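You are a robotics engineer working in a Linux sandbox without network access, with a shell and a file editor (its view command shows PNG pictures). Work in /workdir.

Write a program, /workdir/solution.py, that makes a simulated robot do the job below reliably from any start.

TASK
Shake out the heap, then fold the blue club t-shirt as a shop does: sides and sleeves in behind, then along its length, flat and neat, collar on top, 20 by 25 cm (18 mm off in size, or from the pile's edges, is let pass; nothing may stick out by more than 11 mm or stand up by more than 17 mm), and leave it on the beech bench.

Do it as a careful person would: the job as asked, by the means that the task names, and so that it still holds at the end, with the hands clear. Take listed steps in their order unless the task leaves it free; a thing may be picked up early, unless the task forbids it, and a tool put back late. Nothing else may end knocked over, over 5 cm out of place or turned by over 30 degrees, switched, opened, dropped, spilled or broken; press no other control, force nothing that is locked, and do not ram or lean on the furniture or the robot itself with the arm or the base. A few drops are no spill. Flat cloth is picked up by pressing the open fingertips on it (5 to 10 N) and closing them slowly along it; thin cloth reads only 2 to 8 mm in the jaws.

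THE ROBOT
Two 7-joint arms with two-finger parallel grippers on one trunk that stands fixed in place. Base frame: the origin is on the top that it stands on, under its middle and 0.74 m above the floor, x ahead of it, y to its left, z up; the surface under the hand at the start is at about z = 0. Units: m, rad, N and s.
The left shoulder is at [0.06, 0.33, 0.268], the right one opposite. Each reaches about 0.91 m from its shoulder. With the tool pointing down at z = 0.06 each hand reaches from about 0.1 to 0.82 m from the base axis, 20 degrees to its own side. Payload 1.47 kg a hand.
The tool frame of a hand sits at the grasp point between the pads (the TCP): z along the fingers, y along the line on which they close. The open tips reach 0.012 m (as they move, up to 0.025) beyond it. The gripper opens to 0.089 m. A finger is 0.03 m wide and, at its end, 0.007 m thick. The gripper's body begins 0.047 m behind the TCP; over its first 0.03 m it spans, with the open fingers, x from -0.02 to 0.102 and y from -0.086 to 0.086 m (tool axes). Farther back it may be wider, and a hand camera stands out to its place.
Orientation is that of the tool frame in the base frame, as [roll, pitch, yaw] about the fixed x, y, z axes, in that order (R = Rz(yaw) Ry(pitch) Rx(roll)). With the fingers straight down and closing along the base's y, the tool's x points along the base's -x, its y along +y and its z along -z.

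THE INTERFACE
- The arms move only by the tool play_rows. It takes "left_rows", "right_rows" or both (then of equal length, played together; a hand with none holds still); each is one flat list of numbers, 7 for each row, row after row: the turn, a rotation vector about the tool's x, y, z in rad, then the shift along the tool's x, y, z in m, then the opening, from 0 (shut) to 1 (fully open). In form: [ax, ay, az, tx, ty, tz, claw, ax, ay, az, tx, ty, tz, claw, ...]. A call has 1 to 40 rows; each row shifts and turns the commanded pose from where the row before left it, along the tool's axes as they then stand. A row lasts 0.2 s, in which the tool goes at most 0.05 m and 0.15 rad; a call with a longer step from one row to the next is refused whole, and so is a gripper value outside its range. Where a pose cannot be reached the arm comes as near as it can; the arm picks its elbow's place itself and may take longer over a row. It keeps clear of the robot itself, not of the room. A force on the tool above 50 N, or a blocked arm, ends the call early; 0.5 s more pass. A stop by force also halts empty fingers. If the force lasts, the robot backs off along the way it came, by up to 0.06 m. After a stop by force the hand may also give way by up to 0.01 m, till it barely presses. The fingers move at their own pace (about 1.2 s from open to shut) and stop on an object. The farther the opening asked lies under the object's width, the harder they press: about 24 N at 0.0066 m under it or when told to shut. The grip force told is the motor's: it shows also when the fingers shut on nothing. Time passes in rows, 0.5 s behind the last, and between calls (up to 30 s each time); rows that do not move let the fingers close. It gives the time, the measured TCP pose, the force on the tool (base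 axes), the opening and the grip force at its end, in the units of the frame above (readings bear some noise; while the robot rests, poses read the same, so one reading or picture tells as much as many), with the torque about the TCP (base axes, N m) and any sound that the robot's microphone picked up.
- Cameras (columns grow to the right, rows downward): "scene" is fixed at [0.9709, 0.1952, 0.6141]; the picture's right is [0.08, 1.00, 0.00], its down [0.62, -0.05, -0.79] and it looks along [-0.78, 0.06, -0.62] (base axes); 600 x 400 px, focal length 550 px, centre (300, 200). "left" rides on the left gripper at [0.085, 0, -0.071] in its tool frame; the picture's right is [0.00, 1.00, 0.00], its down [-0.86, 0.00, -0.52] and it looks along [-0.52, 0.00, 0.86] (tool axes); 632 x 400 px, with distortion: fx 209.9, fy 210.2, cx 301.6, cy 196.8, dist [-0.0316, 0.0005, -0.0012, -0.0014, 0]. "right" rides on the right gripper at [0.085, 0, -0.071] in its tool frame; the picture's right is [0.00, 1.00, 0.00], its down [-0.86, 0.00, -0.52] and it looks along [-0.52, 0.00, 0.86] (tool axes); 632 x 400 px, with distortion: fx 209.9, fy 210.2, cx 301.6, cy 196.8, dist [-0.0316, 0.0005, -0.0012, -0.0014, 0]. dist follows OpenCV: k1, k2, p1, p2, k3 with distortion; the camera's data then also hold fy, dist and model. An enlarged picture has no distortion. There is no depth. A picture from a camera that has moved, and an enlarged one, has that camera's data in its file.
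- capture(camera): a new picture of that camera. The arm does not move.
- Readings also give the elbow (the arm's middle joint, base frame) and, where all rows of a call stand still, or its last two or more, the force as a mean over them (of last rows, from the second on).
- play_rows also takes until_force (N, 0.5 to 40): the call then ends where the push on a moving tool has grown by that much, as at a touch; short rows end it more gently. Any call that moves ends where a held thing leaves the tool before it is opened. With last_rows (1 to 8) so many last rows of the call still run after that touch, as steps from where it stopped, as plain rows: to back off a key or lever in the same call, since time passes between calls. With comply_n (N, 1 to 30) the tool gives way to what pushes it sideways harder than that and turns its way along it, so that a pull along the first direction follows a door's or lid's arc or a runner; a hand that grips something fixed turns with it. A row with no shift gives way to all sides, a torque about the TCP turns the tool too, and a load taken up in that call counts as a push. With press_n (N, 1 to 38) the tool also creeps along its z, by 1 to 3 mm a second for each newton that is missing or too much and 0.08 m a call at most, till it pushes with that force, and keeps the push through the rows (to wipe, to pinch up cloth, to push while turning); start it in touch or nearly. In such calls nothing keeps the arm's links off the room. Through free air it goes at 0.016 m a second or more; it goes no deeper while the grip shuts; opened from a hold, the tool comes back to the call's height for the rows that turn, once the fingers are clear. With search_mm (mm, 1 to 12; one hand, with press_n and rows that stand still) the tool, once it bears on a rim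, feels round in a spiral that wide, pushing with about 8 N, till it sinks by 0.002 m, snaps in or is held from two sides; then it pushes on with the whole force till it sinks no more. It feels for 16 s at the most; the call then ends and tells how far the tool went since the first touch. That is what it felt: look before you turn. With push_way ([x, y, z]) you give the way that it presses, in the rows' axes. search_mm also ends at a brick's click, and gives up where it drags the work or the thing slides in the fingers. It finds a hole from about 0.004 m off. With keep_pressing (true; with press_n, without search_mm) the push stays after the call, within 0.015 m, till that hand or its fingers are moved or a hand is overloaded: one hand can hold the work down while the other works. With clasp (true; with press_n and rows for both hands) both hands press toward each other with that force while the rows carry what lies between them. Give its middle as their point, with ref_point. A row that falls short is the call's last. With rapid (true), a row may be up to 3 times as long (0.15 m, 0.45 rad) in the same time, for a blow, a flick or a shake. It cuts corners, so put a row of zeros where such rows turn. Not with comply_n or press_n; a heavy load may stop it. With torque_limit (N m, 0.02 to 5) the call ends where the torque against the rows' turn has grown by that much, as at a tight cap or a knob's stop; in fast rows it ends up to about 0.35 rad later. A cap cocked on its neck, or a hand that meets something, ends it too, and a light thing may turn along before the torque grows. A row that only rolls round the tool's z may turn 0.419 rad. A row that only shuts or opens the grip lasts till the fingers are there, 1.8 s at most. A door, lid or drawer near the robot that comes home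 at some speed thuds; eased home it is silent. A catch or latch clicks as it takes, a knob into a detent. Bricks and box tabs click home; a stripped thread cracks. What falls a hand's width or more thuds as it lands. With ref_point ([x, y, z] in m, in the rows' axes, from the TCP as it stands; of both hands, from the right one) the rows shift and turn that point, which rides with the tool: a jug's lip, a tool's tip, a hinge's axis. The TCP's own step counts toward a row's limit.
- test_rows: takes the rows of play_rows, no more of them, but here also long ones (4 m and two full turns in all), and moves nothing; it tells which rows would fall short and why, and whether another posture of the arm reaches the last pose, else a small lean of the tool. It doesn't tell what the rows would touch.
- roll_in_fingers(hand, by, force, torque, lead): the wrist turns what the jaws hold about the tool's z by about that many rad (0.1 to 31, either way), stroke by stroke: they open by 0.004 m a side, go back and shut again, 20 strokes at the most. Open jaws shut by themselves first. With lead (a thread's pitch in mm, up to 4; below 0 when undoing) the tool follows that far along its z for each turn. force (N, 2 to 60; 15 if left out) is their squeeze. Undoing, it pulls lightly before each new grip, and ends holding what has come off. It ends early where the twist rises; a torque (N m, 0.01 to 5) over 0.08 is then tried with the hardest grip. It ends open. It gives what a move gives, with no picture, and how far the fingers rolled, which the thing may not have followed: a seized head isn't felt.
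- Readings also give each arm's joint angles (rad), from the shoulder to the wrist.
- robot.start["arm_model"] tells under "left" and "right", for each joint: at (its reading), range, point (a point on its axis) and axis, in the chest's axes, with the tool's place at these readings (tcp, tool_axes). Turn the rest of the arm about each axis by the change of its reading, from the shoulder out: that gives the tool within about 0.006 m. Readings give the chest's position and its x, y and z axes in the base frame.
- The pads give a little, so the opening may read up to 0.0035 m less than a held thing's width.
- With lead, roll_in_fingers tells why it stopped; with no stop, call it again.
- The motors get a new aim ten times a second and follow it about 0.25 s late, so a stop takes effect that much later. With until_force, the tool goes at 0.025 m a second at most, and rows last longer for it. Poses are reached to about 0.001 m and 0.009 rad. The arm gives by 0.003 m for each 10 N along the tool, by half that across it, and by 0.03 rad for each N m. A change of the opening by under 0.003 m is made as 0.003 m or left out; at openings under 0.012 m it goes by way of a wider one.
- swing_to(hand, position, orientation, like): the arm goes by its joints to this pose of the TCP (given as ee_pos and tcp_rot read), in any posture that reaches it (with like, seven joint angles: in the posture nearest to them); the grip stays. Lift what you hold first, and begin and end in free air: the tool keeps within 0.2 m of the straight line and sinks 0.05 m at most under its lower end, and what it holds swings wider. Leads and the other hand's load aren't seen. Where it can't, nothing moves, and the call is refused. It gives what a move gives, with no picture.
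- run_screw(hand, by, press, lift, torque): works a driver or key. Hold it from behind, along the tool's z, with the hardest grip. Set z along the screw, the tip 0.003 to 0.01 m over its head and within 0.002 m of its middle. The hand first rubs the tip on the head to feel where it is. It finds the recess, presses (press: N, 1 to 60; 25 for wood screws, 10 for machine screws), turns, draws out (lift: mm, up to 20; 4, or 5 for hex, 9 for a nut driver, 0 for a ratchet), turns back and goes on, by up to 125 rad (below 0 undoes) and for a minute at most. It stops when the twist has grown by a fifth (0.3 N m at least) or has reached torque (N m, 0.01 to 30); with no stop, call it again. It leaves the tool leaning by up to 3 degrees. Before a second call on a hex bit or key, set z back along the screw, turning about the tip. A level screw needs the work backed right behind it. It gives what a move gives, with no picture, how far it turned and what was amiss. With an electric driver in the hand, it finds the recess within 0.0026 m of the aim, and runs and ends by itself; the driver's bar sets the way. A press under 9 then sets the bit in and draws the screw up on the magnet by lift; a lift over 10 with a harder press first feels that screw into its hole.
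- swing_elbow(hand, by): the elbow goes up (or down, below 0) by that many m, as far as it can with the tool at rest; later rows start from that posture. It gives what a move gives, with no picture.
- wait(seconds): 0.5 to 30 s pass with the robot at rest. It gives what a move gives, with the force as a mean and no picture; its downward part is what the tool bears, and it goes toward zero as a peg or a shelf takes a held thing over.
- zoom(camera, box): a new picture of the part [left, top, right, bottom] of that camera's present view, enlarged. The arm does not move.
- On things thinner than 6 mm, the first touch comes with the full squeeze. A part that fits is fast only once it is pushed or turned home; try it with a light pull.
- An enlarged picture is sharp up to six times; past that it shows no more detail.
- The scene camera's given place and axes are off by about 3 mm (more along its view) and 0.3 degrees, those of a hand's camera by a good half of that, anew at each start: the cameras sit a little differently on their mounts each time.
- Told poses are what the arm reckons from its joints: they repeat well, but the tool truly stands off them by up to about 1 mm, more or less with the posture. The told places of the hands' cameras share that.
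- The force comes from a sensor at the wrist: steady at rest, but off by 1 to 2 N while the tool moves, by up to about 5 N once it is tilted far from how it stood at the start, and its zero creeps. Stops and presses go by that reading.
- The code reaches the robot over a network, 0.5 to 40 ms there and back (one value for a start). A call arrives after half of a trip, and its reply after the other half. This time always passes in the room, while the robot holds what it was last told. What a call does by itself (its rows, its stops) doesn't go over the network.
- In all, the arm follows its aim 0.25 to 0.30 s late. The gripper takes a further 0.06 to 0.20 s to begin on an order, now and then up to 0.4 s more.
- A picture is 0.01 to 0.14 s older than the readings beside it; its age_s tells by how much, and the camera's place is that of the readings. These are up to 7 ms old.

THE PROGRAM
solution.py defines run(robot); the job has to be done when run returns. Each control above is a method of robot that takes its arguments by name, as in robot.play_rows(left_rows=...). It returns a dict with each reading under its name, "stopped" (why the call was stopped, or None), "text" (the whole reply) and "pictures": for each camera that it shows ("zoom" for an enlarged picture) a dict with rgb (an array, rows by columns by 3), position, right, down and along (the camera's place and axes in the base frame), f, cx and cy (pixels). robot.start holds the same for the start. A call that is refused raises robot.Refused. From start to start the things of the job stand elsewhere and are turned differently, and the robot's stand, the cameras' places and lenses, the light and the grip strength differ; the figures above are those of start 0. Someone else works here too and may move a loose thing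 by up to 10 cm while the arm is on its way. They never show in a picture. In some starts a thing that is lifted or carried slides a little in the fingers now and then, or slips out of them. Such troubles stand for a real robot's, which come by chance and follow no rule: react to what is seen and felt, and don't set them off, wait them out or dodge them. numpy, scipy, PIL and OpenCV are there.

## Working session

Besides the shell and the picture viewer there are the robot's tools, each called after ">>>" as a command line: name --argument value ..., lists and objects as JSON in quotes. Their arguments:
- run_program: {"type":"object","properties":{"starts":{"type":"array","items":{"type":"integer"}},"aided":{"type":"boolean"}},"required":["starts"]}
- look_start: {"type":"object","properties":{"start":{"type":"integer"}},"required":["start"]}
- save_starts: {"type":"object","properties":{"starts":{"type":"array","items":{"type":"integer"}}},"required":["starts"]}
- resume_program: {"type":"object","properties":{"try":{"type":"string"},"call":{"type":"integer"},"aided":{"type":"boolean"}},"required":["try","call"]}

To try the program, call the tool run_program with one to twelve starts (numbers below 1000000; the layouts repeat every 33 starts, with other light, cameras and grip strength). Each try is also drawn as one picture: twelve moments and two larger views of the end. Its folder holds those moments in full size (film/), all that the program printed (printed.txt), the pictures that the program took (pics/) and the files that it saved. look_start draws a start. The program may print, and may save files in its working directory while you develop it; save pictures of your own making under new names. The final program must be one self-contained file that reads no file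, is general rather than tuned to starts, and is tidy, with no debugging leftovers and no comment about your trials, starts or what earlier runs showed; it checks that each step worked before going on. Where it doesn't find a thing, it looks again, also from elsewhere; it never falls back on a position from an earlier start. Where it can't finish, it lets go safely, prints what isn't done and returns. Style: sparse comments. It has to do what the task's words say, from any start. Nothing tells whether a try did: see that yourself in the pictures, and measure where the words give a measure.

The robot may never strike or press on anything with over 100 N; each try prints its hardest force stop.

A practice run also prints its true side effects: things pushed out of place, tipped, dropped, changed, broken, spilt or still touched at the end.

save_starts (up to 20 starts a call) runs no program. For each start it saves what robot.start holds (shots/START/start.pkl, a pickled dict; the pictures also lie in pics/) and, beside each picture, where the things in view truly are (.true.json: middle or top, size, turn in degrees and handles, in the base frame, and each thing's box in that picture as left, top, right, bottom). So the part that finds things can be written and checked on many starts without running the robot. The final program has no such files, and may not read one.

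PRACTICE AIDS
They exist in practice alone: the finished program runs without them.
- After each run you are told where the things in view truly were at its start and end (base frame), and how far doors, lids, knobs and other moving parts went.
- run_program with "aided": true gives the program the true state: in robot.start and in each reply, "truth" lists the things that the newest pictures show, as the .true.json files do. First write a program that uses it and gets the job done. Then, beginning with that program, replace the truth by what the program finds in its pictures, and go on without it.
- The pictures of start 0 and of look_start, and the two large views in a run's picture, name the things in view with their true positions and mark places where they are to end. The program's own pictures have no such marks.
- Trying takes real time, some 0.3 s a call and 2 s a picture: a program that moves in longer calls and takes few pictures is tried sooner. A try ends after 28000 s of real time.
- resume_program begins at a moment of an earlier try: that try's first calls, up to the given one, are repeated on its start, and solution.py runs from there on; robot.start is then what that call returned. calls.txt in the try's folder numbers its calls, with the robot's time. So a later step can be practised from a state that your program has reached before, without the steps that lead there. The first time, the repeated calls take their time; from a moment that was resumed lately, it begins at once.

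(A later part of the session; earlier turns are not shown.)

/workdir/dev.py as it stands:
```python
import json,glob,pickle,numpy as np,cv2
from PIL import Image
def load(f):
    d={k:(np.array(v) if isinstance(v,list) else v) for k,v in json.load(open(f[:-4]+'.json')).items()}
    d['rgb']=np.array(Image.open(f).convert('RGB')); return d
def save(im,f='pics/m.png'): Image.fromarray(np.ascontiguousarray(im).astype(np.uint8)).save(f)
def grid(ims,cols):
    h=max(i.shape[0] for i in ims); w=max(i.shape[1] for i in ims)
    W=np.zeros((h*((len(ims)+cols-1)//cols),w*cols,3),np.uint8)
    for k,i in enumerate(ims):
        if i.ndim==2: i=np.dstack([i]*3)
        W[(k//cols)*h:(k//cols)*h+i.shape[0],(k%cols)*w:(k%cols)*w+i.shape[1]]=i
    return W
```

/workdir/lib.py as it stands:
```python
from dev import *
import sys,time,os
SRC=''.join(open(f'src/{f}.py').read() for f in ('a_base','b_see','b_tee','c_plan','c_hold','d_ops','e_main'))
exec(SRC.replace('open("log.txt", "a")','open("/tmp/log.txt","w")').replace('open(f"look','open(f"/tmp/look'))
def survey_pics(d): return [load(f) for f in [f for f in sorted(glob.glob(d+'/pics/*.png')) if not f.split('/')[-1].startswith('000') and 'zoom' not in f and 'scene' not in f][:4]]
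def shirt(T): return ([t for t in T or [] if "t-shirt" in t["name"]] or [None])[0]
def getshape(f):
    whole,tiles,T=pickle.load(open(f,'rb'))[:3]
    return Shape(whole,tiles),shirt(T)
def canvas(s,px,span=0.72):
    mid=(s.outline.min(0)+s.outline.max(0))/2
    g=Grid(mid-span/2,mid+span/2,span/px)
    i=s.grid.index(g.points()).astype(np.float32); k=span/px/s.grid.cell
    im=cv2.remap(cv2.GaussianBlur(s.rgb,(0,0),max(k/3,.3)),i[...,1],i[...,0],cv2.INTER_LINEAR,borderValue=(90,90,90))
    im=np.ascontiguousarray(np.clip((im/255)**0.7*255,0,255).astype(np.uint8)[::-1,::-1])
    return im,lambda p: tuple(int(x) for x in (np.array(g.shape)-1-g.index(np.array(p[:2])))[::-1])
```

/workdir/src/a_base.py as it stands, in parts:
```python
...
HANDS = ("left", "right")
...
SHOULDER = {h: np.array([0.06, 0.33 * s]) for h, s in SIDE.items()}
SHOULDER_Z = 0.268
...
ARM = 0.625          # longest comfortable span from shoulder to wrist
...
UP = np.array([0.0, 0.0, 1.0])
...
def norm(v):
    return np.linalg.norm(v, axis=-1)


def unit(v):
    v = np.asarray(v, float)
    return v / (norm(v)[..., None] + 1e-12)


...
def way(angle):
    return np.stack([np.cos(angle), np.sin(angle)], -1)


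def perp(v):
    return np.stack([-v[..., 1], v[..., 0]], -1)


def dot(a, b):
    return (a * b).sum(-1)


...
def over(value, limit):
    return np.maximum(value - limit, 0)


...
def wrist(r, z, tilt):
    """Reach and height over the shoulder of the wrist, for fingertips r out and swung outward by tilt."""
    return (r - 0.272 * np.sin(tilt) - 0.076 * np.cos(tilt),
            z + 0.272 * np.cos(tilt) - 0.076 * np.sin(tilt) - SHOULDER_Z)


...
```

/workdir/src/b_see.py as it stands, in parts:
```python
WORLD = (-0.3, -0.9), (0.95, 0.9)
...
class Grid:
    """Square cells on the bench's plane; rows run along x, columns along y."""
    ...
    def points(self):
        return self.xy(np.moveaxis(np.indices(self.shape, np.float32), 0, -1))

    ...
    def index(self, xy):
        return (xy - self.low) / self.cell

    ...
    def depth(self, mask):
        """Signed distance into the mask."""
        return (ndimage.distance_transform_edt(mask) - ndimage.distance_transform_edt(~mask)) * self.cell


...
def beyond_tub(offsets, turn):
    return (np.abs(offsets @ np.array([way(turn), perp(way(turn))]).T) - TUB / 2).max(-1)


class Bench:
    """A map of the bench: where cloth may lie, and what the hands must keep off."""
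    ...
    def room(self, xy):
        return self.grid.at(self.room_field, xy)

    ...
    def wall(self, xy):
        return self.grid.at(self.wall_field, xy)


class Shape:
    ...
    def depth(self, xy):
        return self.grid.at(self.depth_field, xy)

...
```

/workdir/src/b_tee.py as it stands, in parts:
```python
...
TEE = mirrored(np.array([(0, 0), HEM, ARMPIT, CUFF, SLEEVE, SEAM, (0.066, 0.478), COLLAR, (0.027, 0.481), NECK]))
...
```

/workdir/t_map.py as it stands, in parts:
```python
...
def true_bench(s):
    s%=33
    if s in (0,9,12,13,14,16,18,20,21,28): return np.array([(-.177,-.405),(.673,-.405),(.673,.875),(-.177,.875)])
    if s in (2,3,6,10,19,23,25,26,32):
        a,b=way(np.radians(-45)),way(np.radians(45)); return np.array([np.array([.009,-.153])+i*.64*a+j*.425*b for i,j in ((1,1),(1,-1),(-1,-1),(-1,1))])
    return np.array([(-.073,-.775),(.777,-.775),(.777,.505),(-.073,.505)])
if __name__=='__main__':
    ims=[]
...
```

View /workdir/pics/m.png

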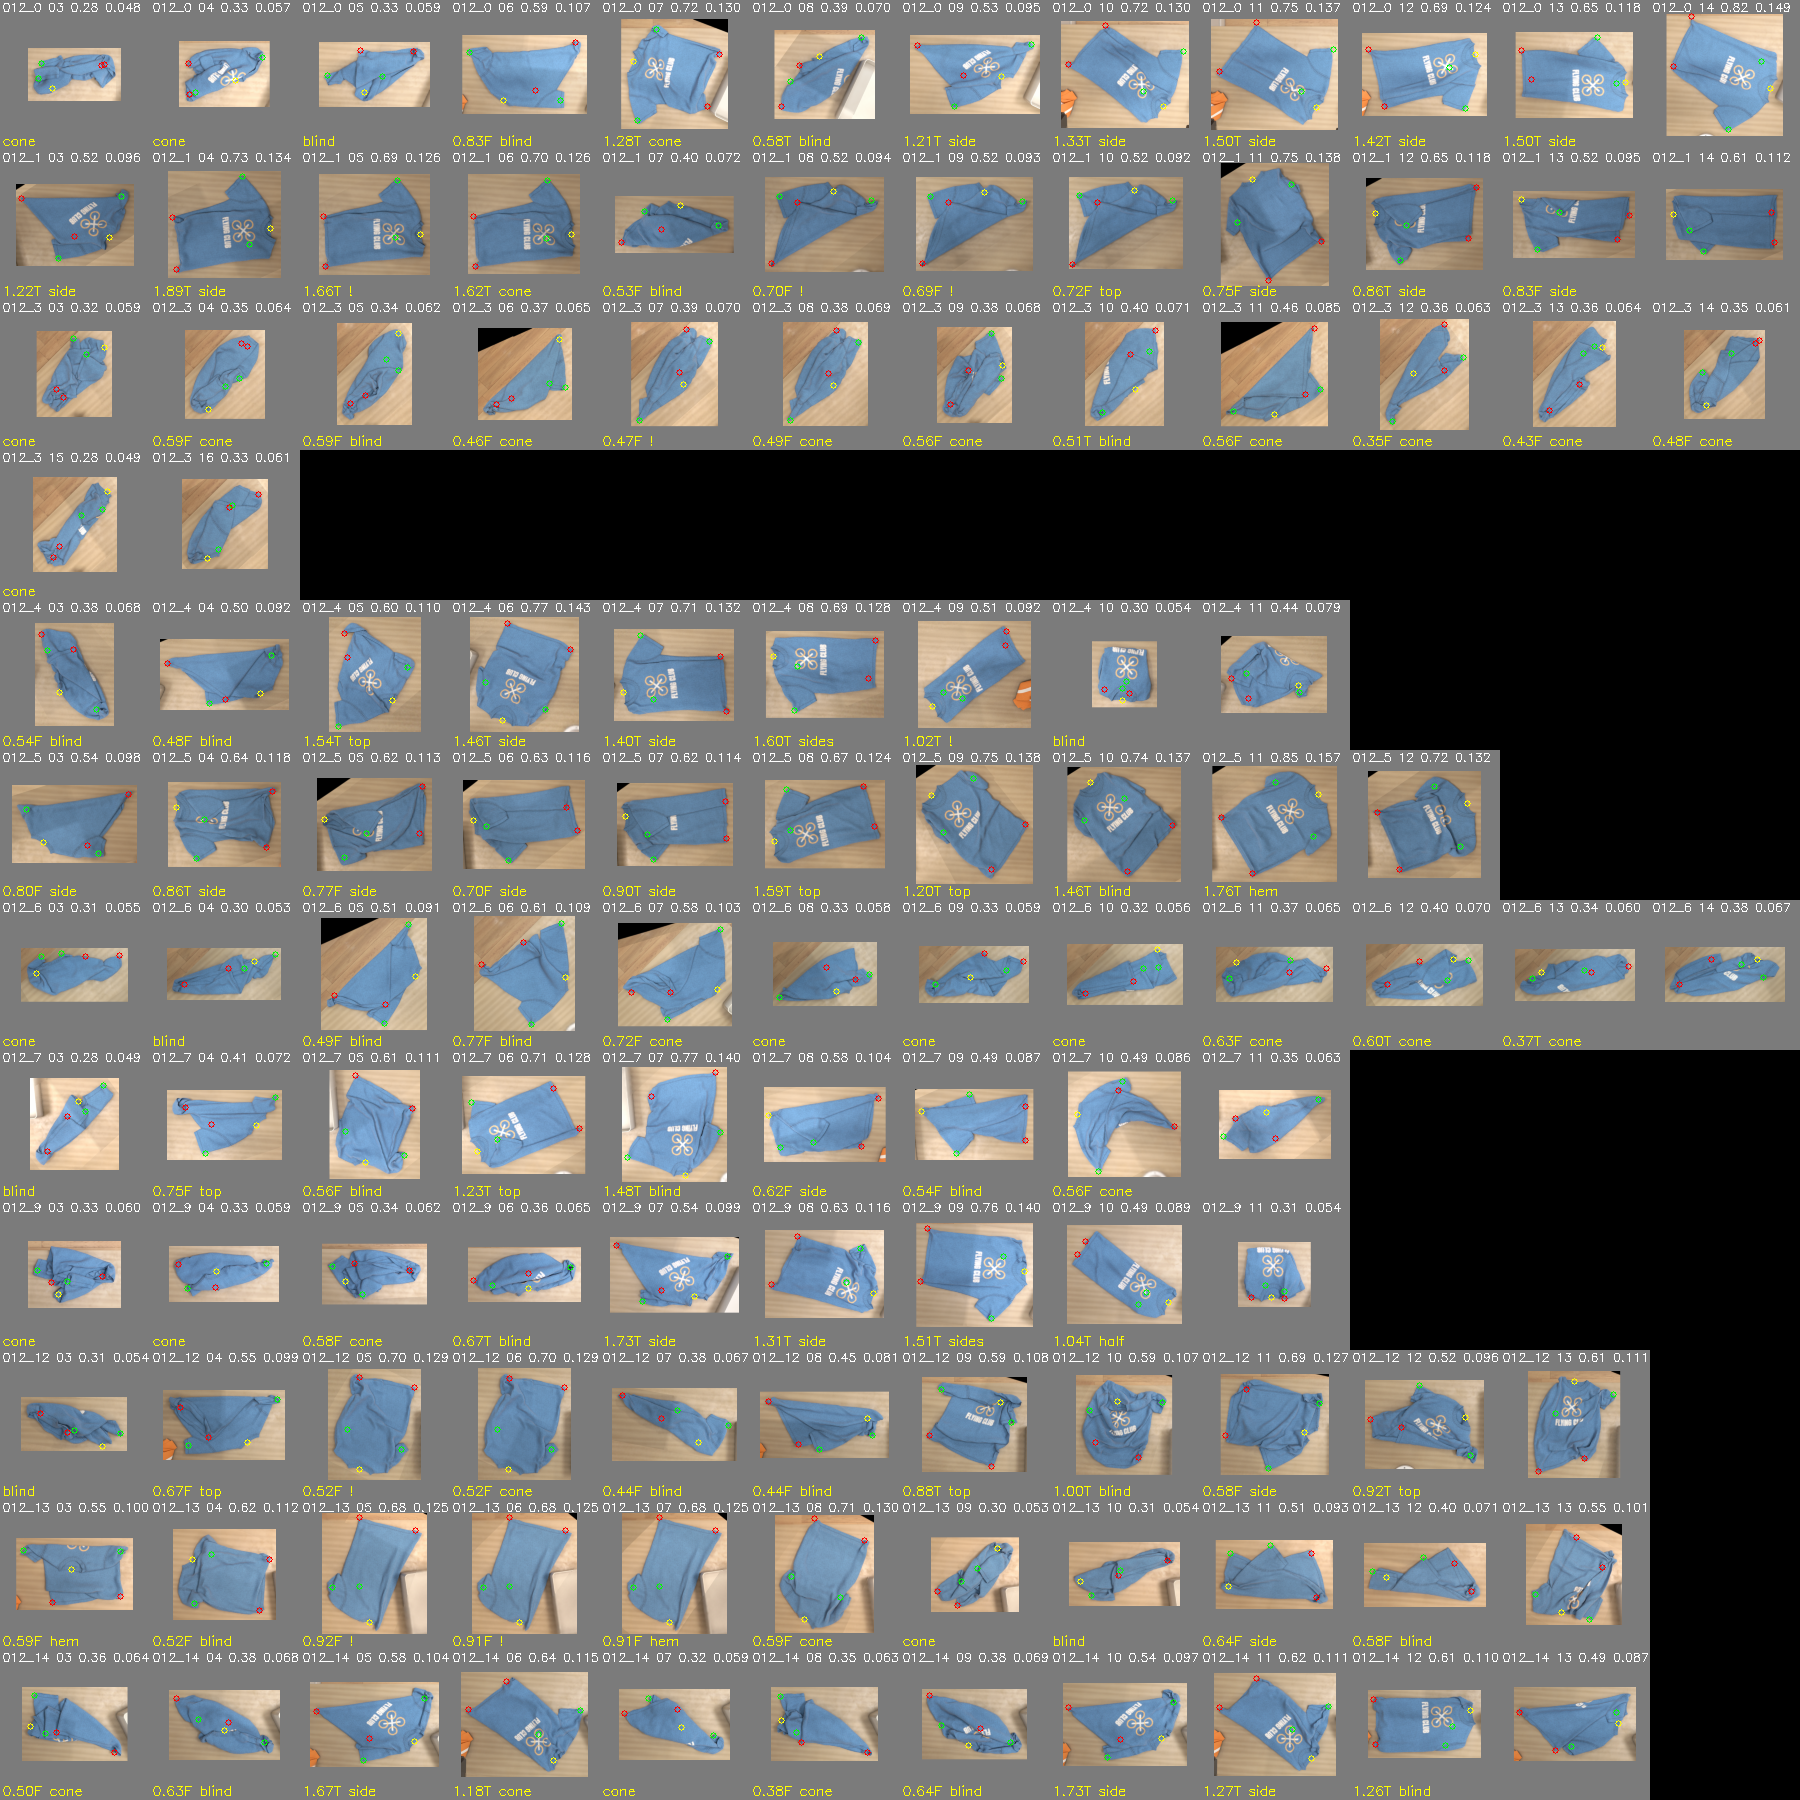

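```bash
cd /workdir; cp -r src old/src_012
cat > t_site.py <<'E'
from lib import *
def bench_of(d):
    c='/tmp/bench_%s.pkl'%d.replace('/','_')
    if os.path.exists(c):
        B=Bench.__new__(Bench); B.__dict__=pickle.load(open(c,'rb')); B.grid=Grid(*WORLD,.005); return B
    B=Bench(survey_pics(d)); pickle.dump({k:v for k,v in B.__dict__.items() if k!='grid'},open(c,'wb')); return B
def col(v): return np.asarray(v)[...,None]
def easy(hand,xy,z):
    out=xy-SHOULDER[hand]; rs=np.arange(0,1,.01)
    tilts=np.array(sorted(np.arange(-.5,1.21,.02),key=abs)); reach,height=wrist(rs[:,None],z,tilts)
    s=over(np.hypot(reach,height),ARM-.015)+over(.26,reach)
    return unit(out)*col(np.interp(norm(out),rs,tilts[s.argmin(1)]))
def plean(hand,xy,ridge):
    out=xy-SHOULDER[hand]; r=norm(out); c=dot(unit(out),ridge)
    return ridge*col(np.clip((over(r,.685)-over(.35,r))/.272*c/(c*c+.1),-.4,.4))
def shape3(hand,xy,z,lean):
    tilt=col(norm(lean)); back=np.concatenate([-unit(lean)*np.sin(tilt),np.cos(tilt)],-1)
    tip=np.concatenate([xy,np.full(xy.shape[:-1]+(1,),z)],-1); S=np.r_[SHOULDER[hand],SHOULDER_Z]
    top=tip+.272*back; out=unit((top-S)*[1,1,0]); W=top-.076*unit(out-col(dot(out,back))*back)
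    D=norm(W-S); rise=np.arcsin((W-S)[...,2]/D)+np.arccos(np.clip((D*D+.298**2-.351**2)/(.596*D),-1,1))
    E=S+.298*(col(np.cos(rise))*out+col(np.sin(rise))*UP)
    pts=np.stack([S+0*E,E,E+(W-E)*.35,E+(W-E)*.7,W,top+.02*back,tip+.19*back,tip+.1*back],-2)
    st=over(D,ARM)+.4*over(.275,D)+over(.2,D)+over(-.08,E[...,0])+over(.11,norm(pts[...,1:,:2]).min(-1))+over(.2,norm(xy-SHOULDER[hand]*[1,-1]))
    return pts,st
def station(B,L,R,z,ll,lr,low):
    a,s=shape3('left',L,z,ll); b,t=shape3('right',R,z,lr)
    gap=norm(a[...,:,None,:]-b[...,None,:,:]).min((-1,-2))
    c=s+t+over(.135,gap)+over(.12,B.wall(L))+over(.12,B.wall(R))
    if low: c=c+sum(over(.07,B.air(p))+over(.03,B.room(p)) for p in (L,R))
    return c
def air(B,L,R,z): return station(B,L,R,z,easy('left',L,z),easy('right',R,z),z<.06)
def pin(B,L,R,ridge): return station(B,L,R,0,plean('left',L,ridge),plean('right',R,ridge),True)
def sites(B,collar):
    xy=Grid((0,-.6),(.78,.65),.015).points().reshape(-1,2); xy=xy[B.room(xy)>.02]
    ups=way(np.radians(np.arange(0,360,6))); i,j,k=np.indices((len(xy),len(ups),2)).reshape(3,-1)
    o,up=xy[i],ups[j]; ac=perp(up)*col(2*k-1)
    at=lambda w,v:o+col(w)*ac+col(v)*up
    pair=lambda c,h:(c,h) if collar=='left' else (h,c)
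    cost=sum(wt*over(.015,B.room(at(w,v))) for w,v,wt in [(w,v,1) for w in (0,.14,.277) for v in (0,.15,.3,.47)]+[(.35,.37,1)])
    for w in (.02,.28):
        for h,p in zip(HANDS,pair(at(w,.42),at(w,.02))):
            r=norm(p-SHOULDER[h]); cost=cost+over(r,.74)+over(.28,r)
    cost=cost+.3*over(0,(pair(up,-up)[0])[:,1]+.5)
    s=np.argsort(cost)[:5000]; o,up,ac,cost=o[s],up[s],ac[s],cost[s]
    parts=[cost]
    parts.append(sum(air(B,*pair(at(w+.018,.451),at(w+.018,.016)),z) for w,z in ((.4,.39),(.2,.18),(0,.012),(-.03,.012))))
    parts.append(pin(B,*pair(at(.35,.37),at(.262,.02)),up)+air(B,*pair(at(.07,.37),at(.15,.02)),.02))
    best=[];opts=[]
    for sg in (1,-1):
        for splay in (0,.3):
            L,R=at(.1+sg*.08,.455),at(.1-sg*.08,.455); sl=-sg*splay*ac
            p=station(B,L,R,0,sl+plean('left',L,ac),-sl+plean('right',R,ac),True)
            for slide in (0,.07,.14,.2):
                L,R=at(.1+sg*.08,.03+slide),at(.1-sg*.08,.03+slide)
                best.append(p+station(B,L,R,.03,sl+plean('left',L,ac),-sl+plean('right',R,ac),False)+.15*slide+.02*splay); opts.append((sg,splay,slide))
    parts.append(np.min(best,0)); tot=sum(parts); out=[]
    for ch in (1,-1):
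        t=np.where(dot(perp(up),ac)*ch>0,tot,9); n=t.argmin()
        out.append((t[n],[round(float(p[n]),3) for p in parts],opts[np.argmin(best,0)[n]],o[n],up[n],ac[n]))
    return out
if __name__=='__main__':
    ims=[]
    for a in sys.argv[1:]:
        d,*rest=a.split(':'); B=bench_of('runs/'+d)
        if rest:
            taken=beyond_tub(B.grid.points()-B.tub[0],B.tub[1])<.03; from t_map import true_bench
            top=cv2.fillPoly(np.zeros(B.grid.shape,np.uint8),[np.rint(B.grid.index(true_bench(int(d.split('start')[1])))[:,::-1]).astype(np.int32)],1)>0
            B.free|=taken&top; B.solid&=~taken; B.room_field,B.air_field=B.grid.depth(B.free),B.grid.depth(~B.solid); B.wall_field[taken]=.2
        for collar in HANDS:
            for t,parts,opt,o,up,ac in sites(B,collar):
                print(a,collar,round(t,3),parts,opt)
                v=np.ascontiguousarray(np.dstack([B.solid*120,B.free*120,B.free*0]).astype(np.uint8)); P=lambda p: tuple(int(x) for x in B.grid.index(p)[::-1])
                cv2.fillPoly(v,[np.array([P(o+(max(u,-.1)+.1)*ac+w*up) for u,w in TEE])],(90,130,255))
                v=np.ascontiguousarray(v[::-1,::-1][20:215,40:320]); cv2.putText(v,'%s %s %.3f'%(a[9:],collar,t),(2,12),0,.45,(255,255,255),1); ims.append(v)
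    save(grid(ims,4))
E
time python3 t_site.py 013_start16 013_start28 013_start11 012_start1 013_start26 013_start26:x 012_start6 013_start16:x
```

```text
013_start16 left 0.218 [0.001, 0.0, 0.025, 0.192] (-1, 0.3, 0)
013_start16 left 0.119 [0.0, 0.082, 0.007, 0.03] (-1, 0, 0.2)
013_start16 right 0.102 [0.003, 0.02, 0.0, 0.079] (1, 0.3, 0.2)
013_start16 right 0.056 [0.003, 0.0, 0.019, 0.034] (-1, 0.3, 0.14)
013_start28 left 0.218 [0.0, 0.003, 0.035, 0.18] (-1, 0.3, 0)
013_start28 left 0.168 [0.0, 0.091, 0.045, 0.033] (-1, 0.3, 0.07)
013_start28 right 0.102 [0.0, 0.026, 0.0, 0.076] (1, 0.3, 0.2)
013_start28 right 0.059 [0.009, 0.0, 0.013, 0.037] (-1, 0.3, 0.14)
013_start11 left 0.046 [0.0, 0.0, 0.01, 0.036] (1, 0.3, 0.14)
013_start11 left 0.092 [0.0, 0.062, 0.007, 0.023] (1, 0.3, 0)
013_start11 right 0.087 [0.0, 0.064, 0.0, 0.024] (1, 0.3, 0.07)
013_start11 right 0.158 [0.0, 0.0, 0.026, 0.132] (1, 0.3, 0)
012_start1 left 0.017 [0.0, 0.0, 0.001, 0.017] (1, 0.3, 0.07)
012_start1 left 0.09 [0.0, 0.046, 0.018, 0.026] (1, 0.3, 0)
012_start1 right 0.024 [0.0, 0.0, 0.003, 0.021] (1, 0, 0.14)
012_start1 right 0.041 [0.0, 0.0, 0.012, 0.028] (1, 0.3, 0.14)
013_start26 left 0.383 [0.062, 0.136, 0.156, 0.029] (-1, 0, 0)
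013_start26 left 0.338 [0.031, 0.144, 0.096, 0.068] (1, 0.3, 0)
013_start26 right 0.314 [0.059, 0.079, 0.074, 0.102] (-1, 0.3, 0)
013_start26 right 0.318 [0.062, 0.096, 0.085, 0.076] (1, 0.3, 0)
013_start26:x left 0.15 [0.0, 0.063, 0.052, 0.036] (1, 0.3, 0.2)
013_start26:x left 0.085 [0.0, 0.003, 0.018, 0.065] (-1, 0.3, 0.2)
013_start26:x right 0.189 [0.004, 0.013, 0.004, 0.168] (1, 0.3, 0)
013_start26:x right 0.199 [0.0, 0.103, 0.047, 0.049] (-1, 0, 0.07)
012_start6 left 0.178 [0.006, 0.093, 0.054, 0.024] (-1, 0, 0)
012_start6 left 0.198 [0.041, 0.032, 0.053, 0.072] (-1, 0.3, 0.2)
012_start6 right 0.302 [0.061, 0.049, 0.077, 0.114] (1, 0.3, 0)
012_start6 right 0.259 [0.0, 0.098, 0.116, 0.045] (-1, 0, 0)
013_start16:x left 0.033 [0.0, 0.0, 0.006, 0.027] (-1, 0.3, 0.14)
013_start16:x left 0.015 [0.0, 0.009, 0.001, 0.005] (1, 0, 0)
013_start16:x right 0.013 [0.0, 0.0, 0.0, 0.013] (-1, 0, 0.07)
013_start16:x right 0.02 [0.0, 0.001, 0.002, 0.017] (-1, 0.3, 0.07)
real	0m21.061s
user	0m20.047s
sys	0m1.004s
```

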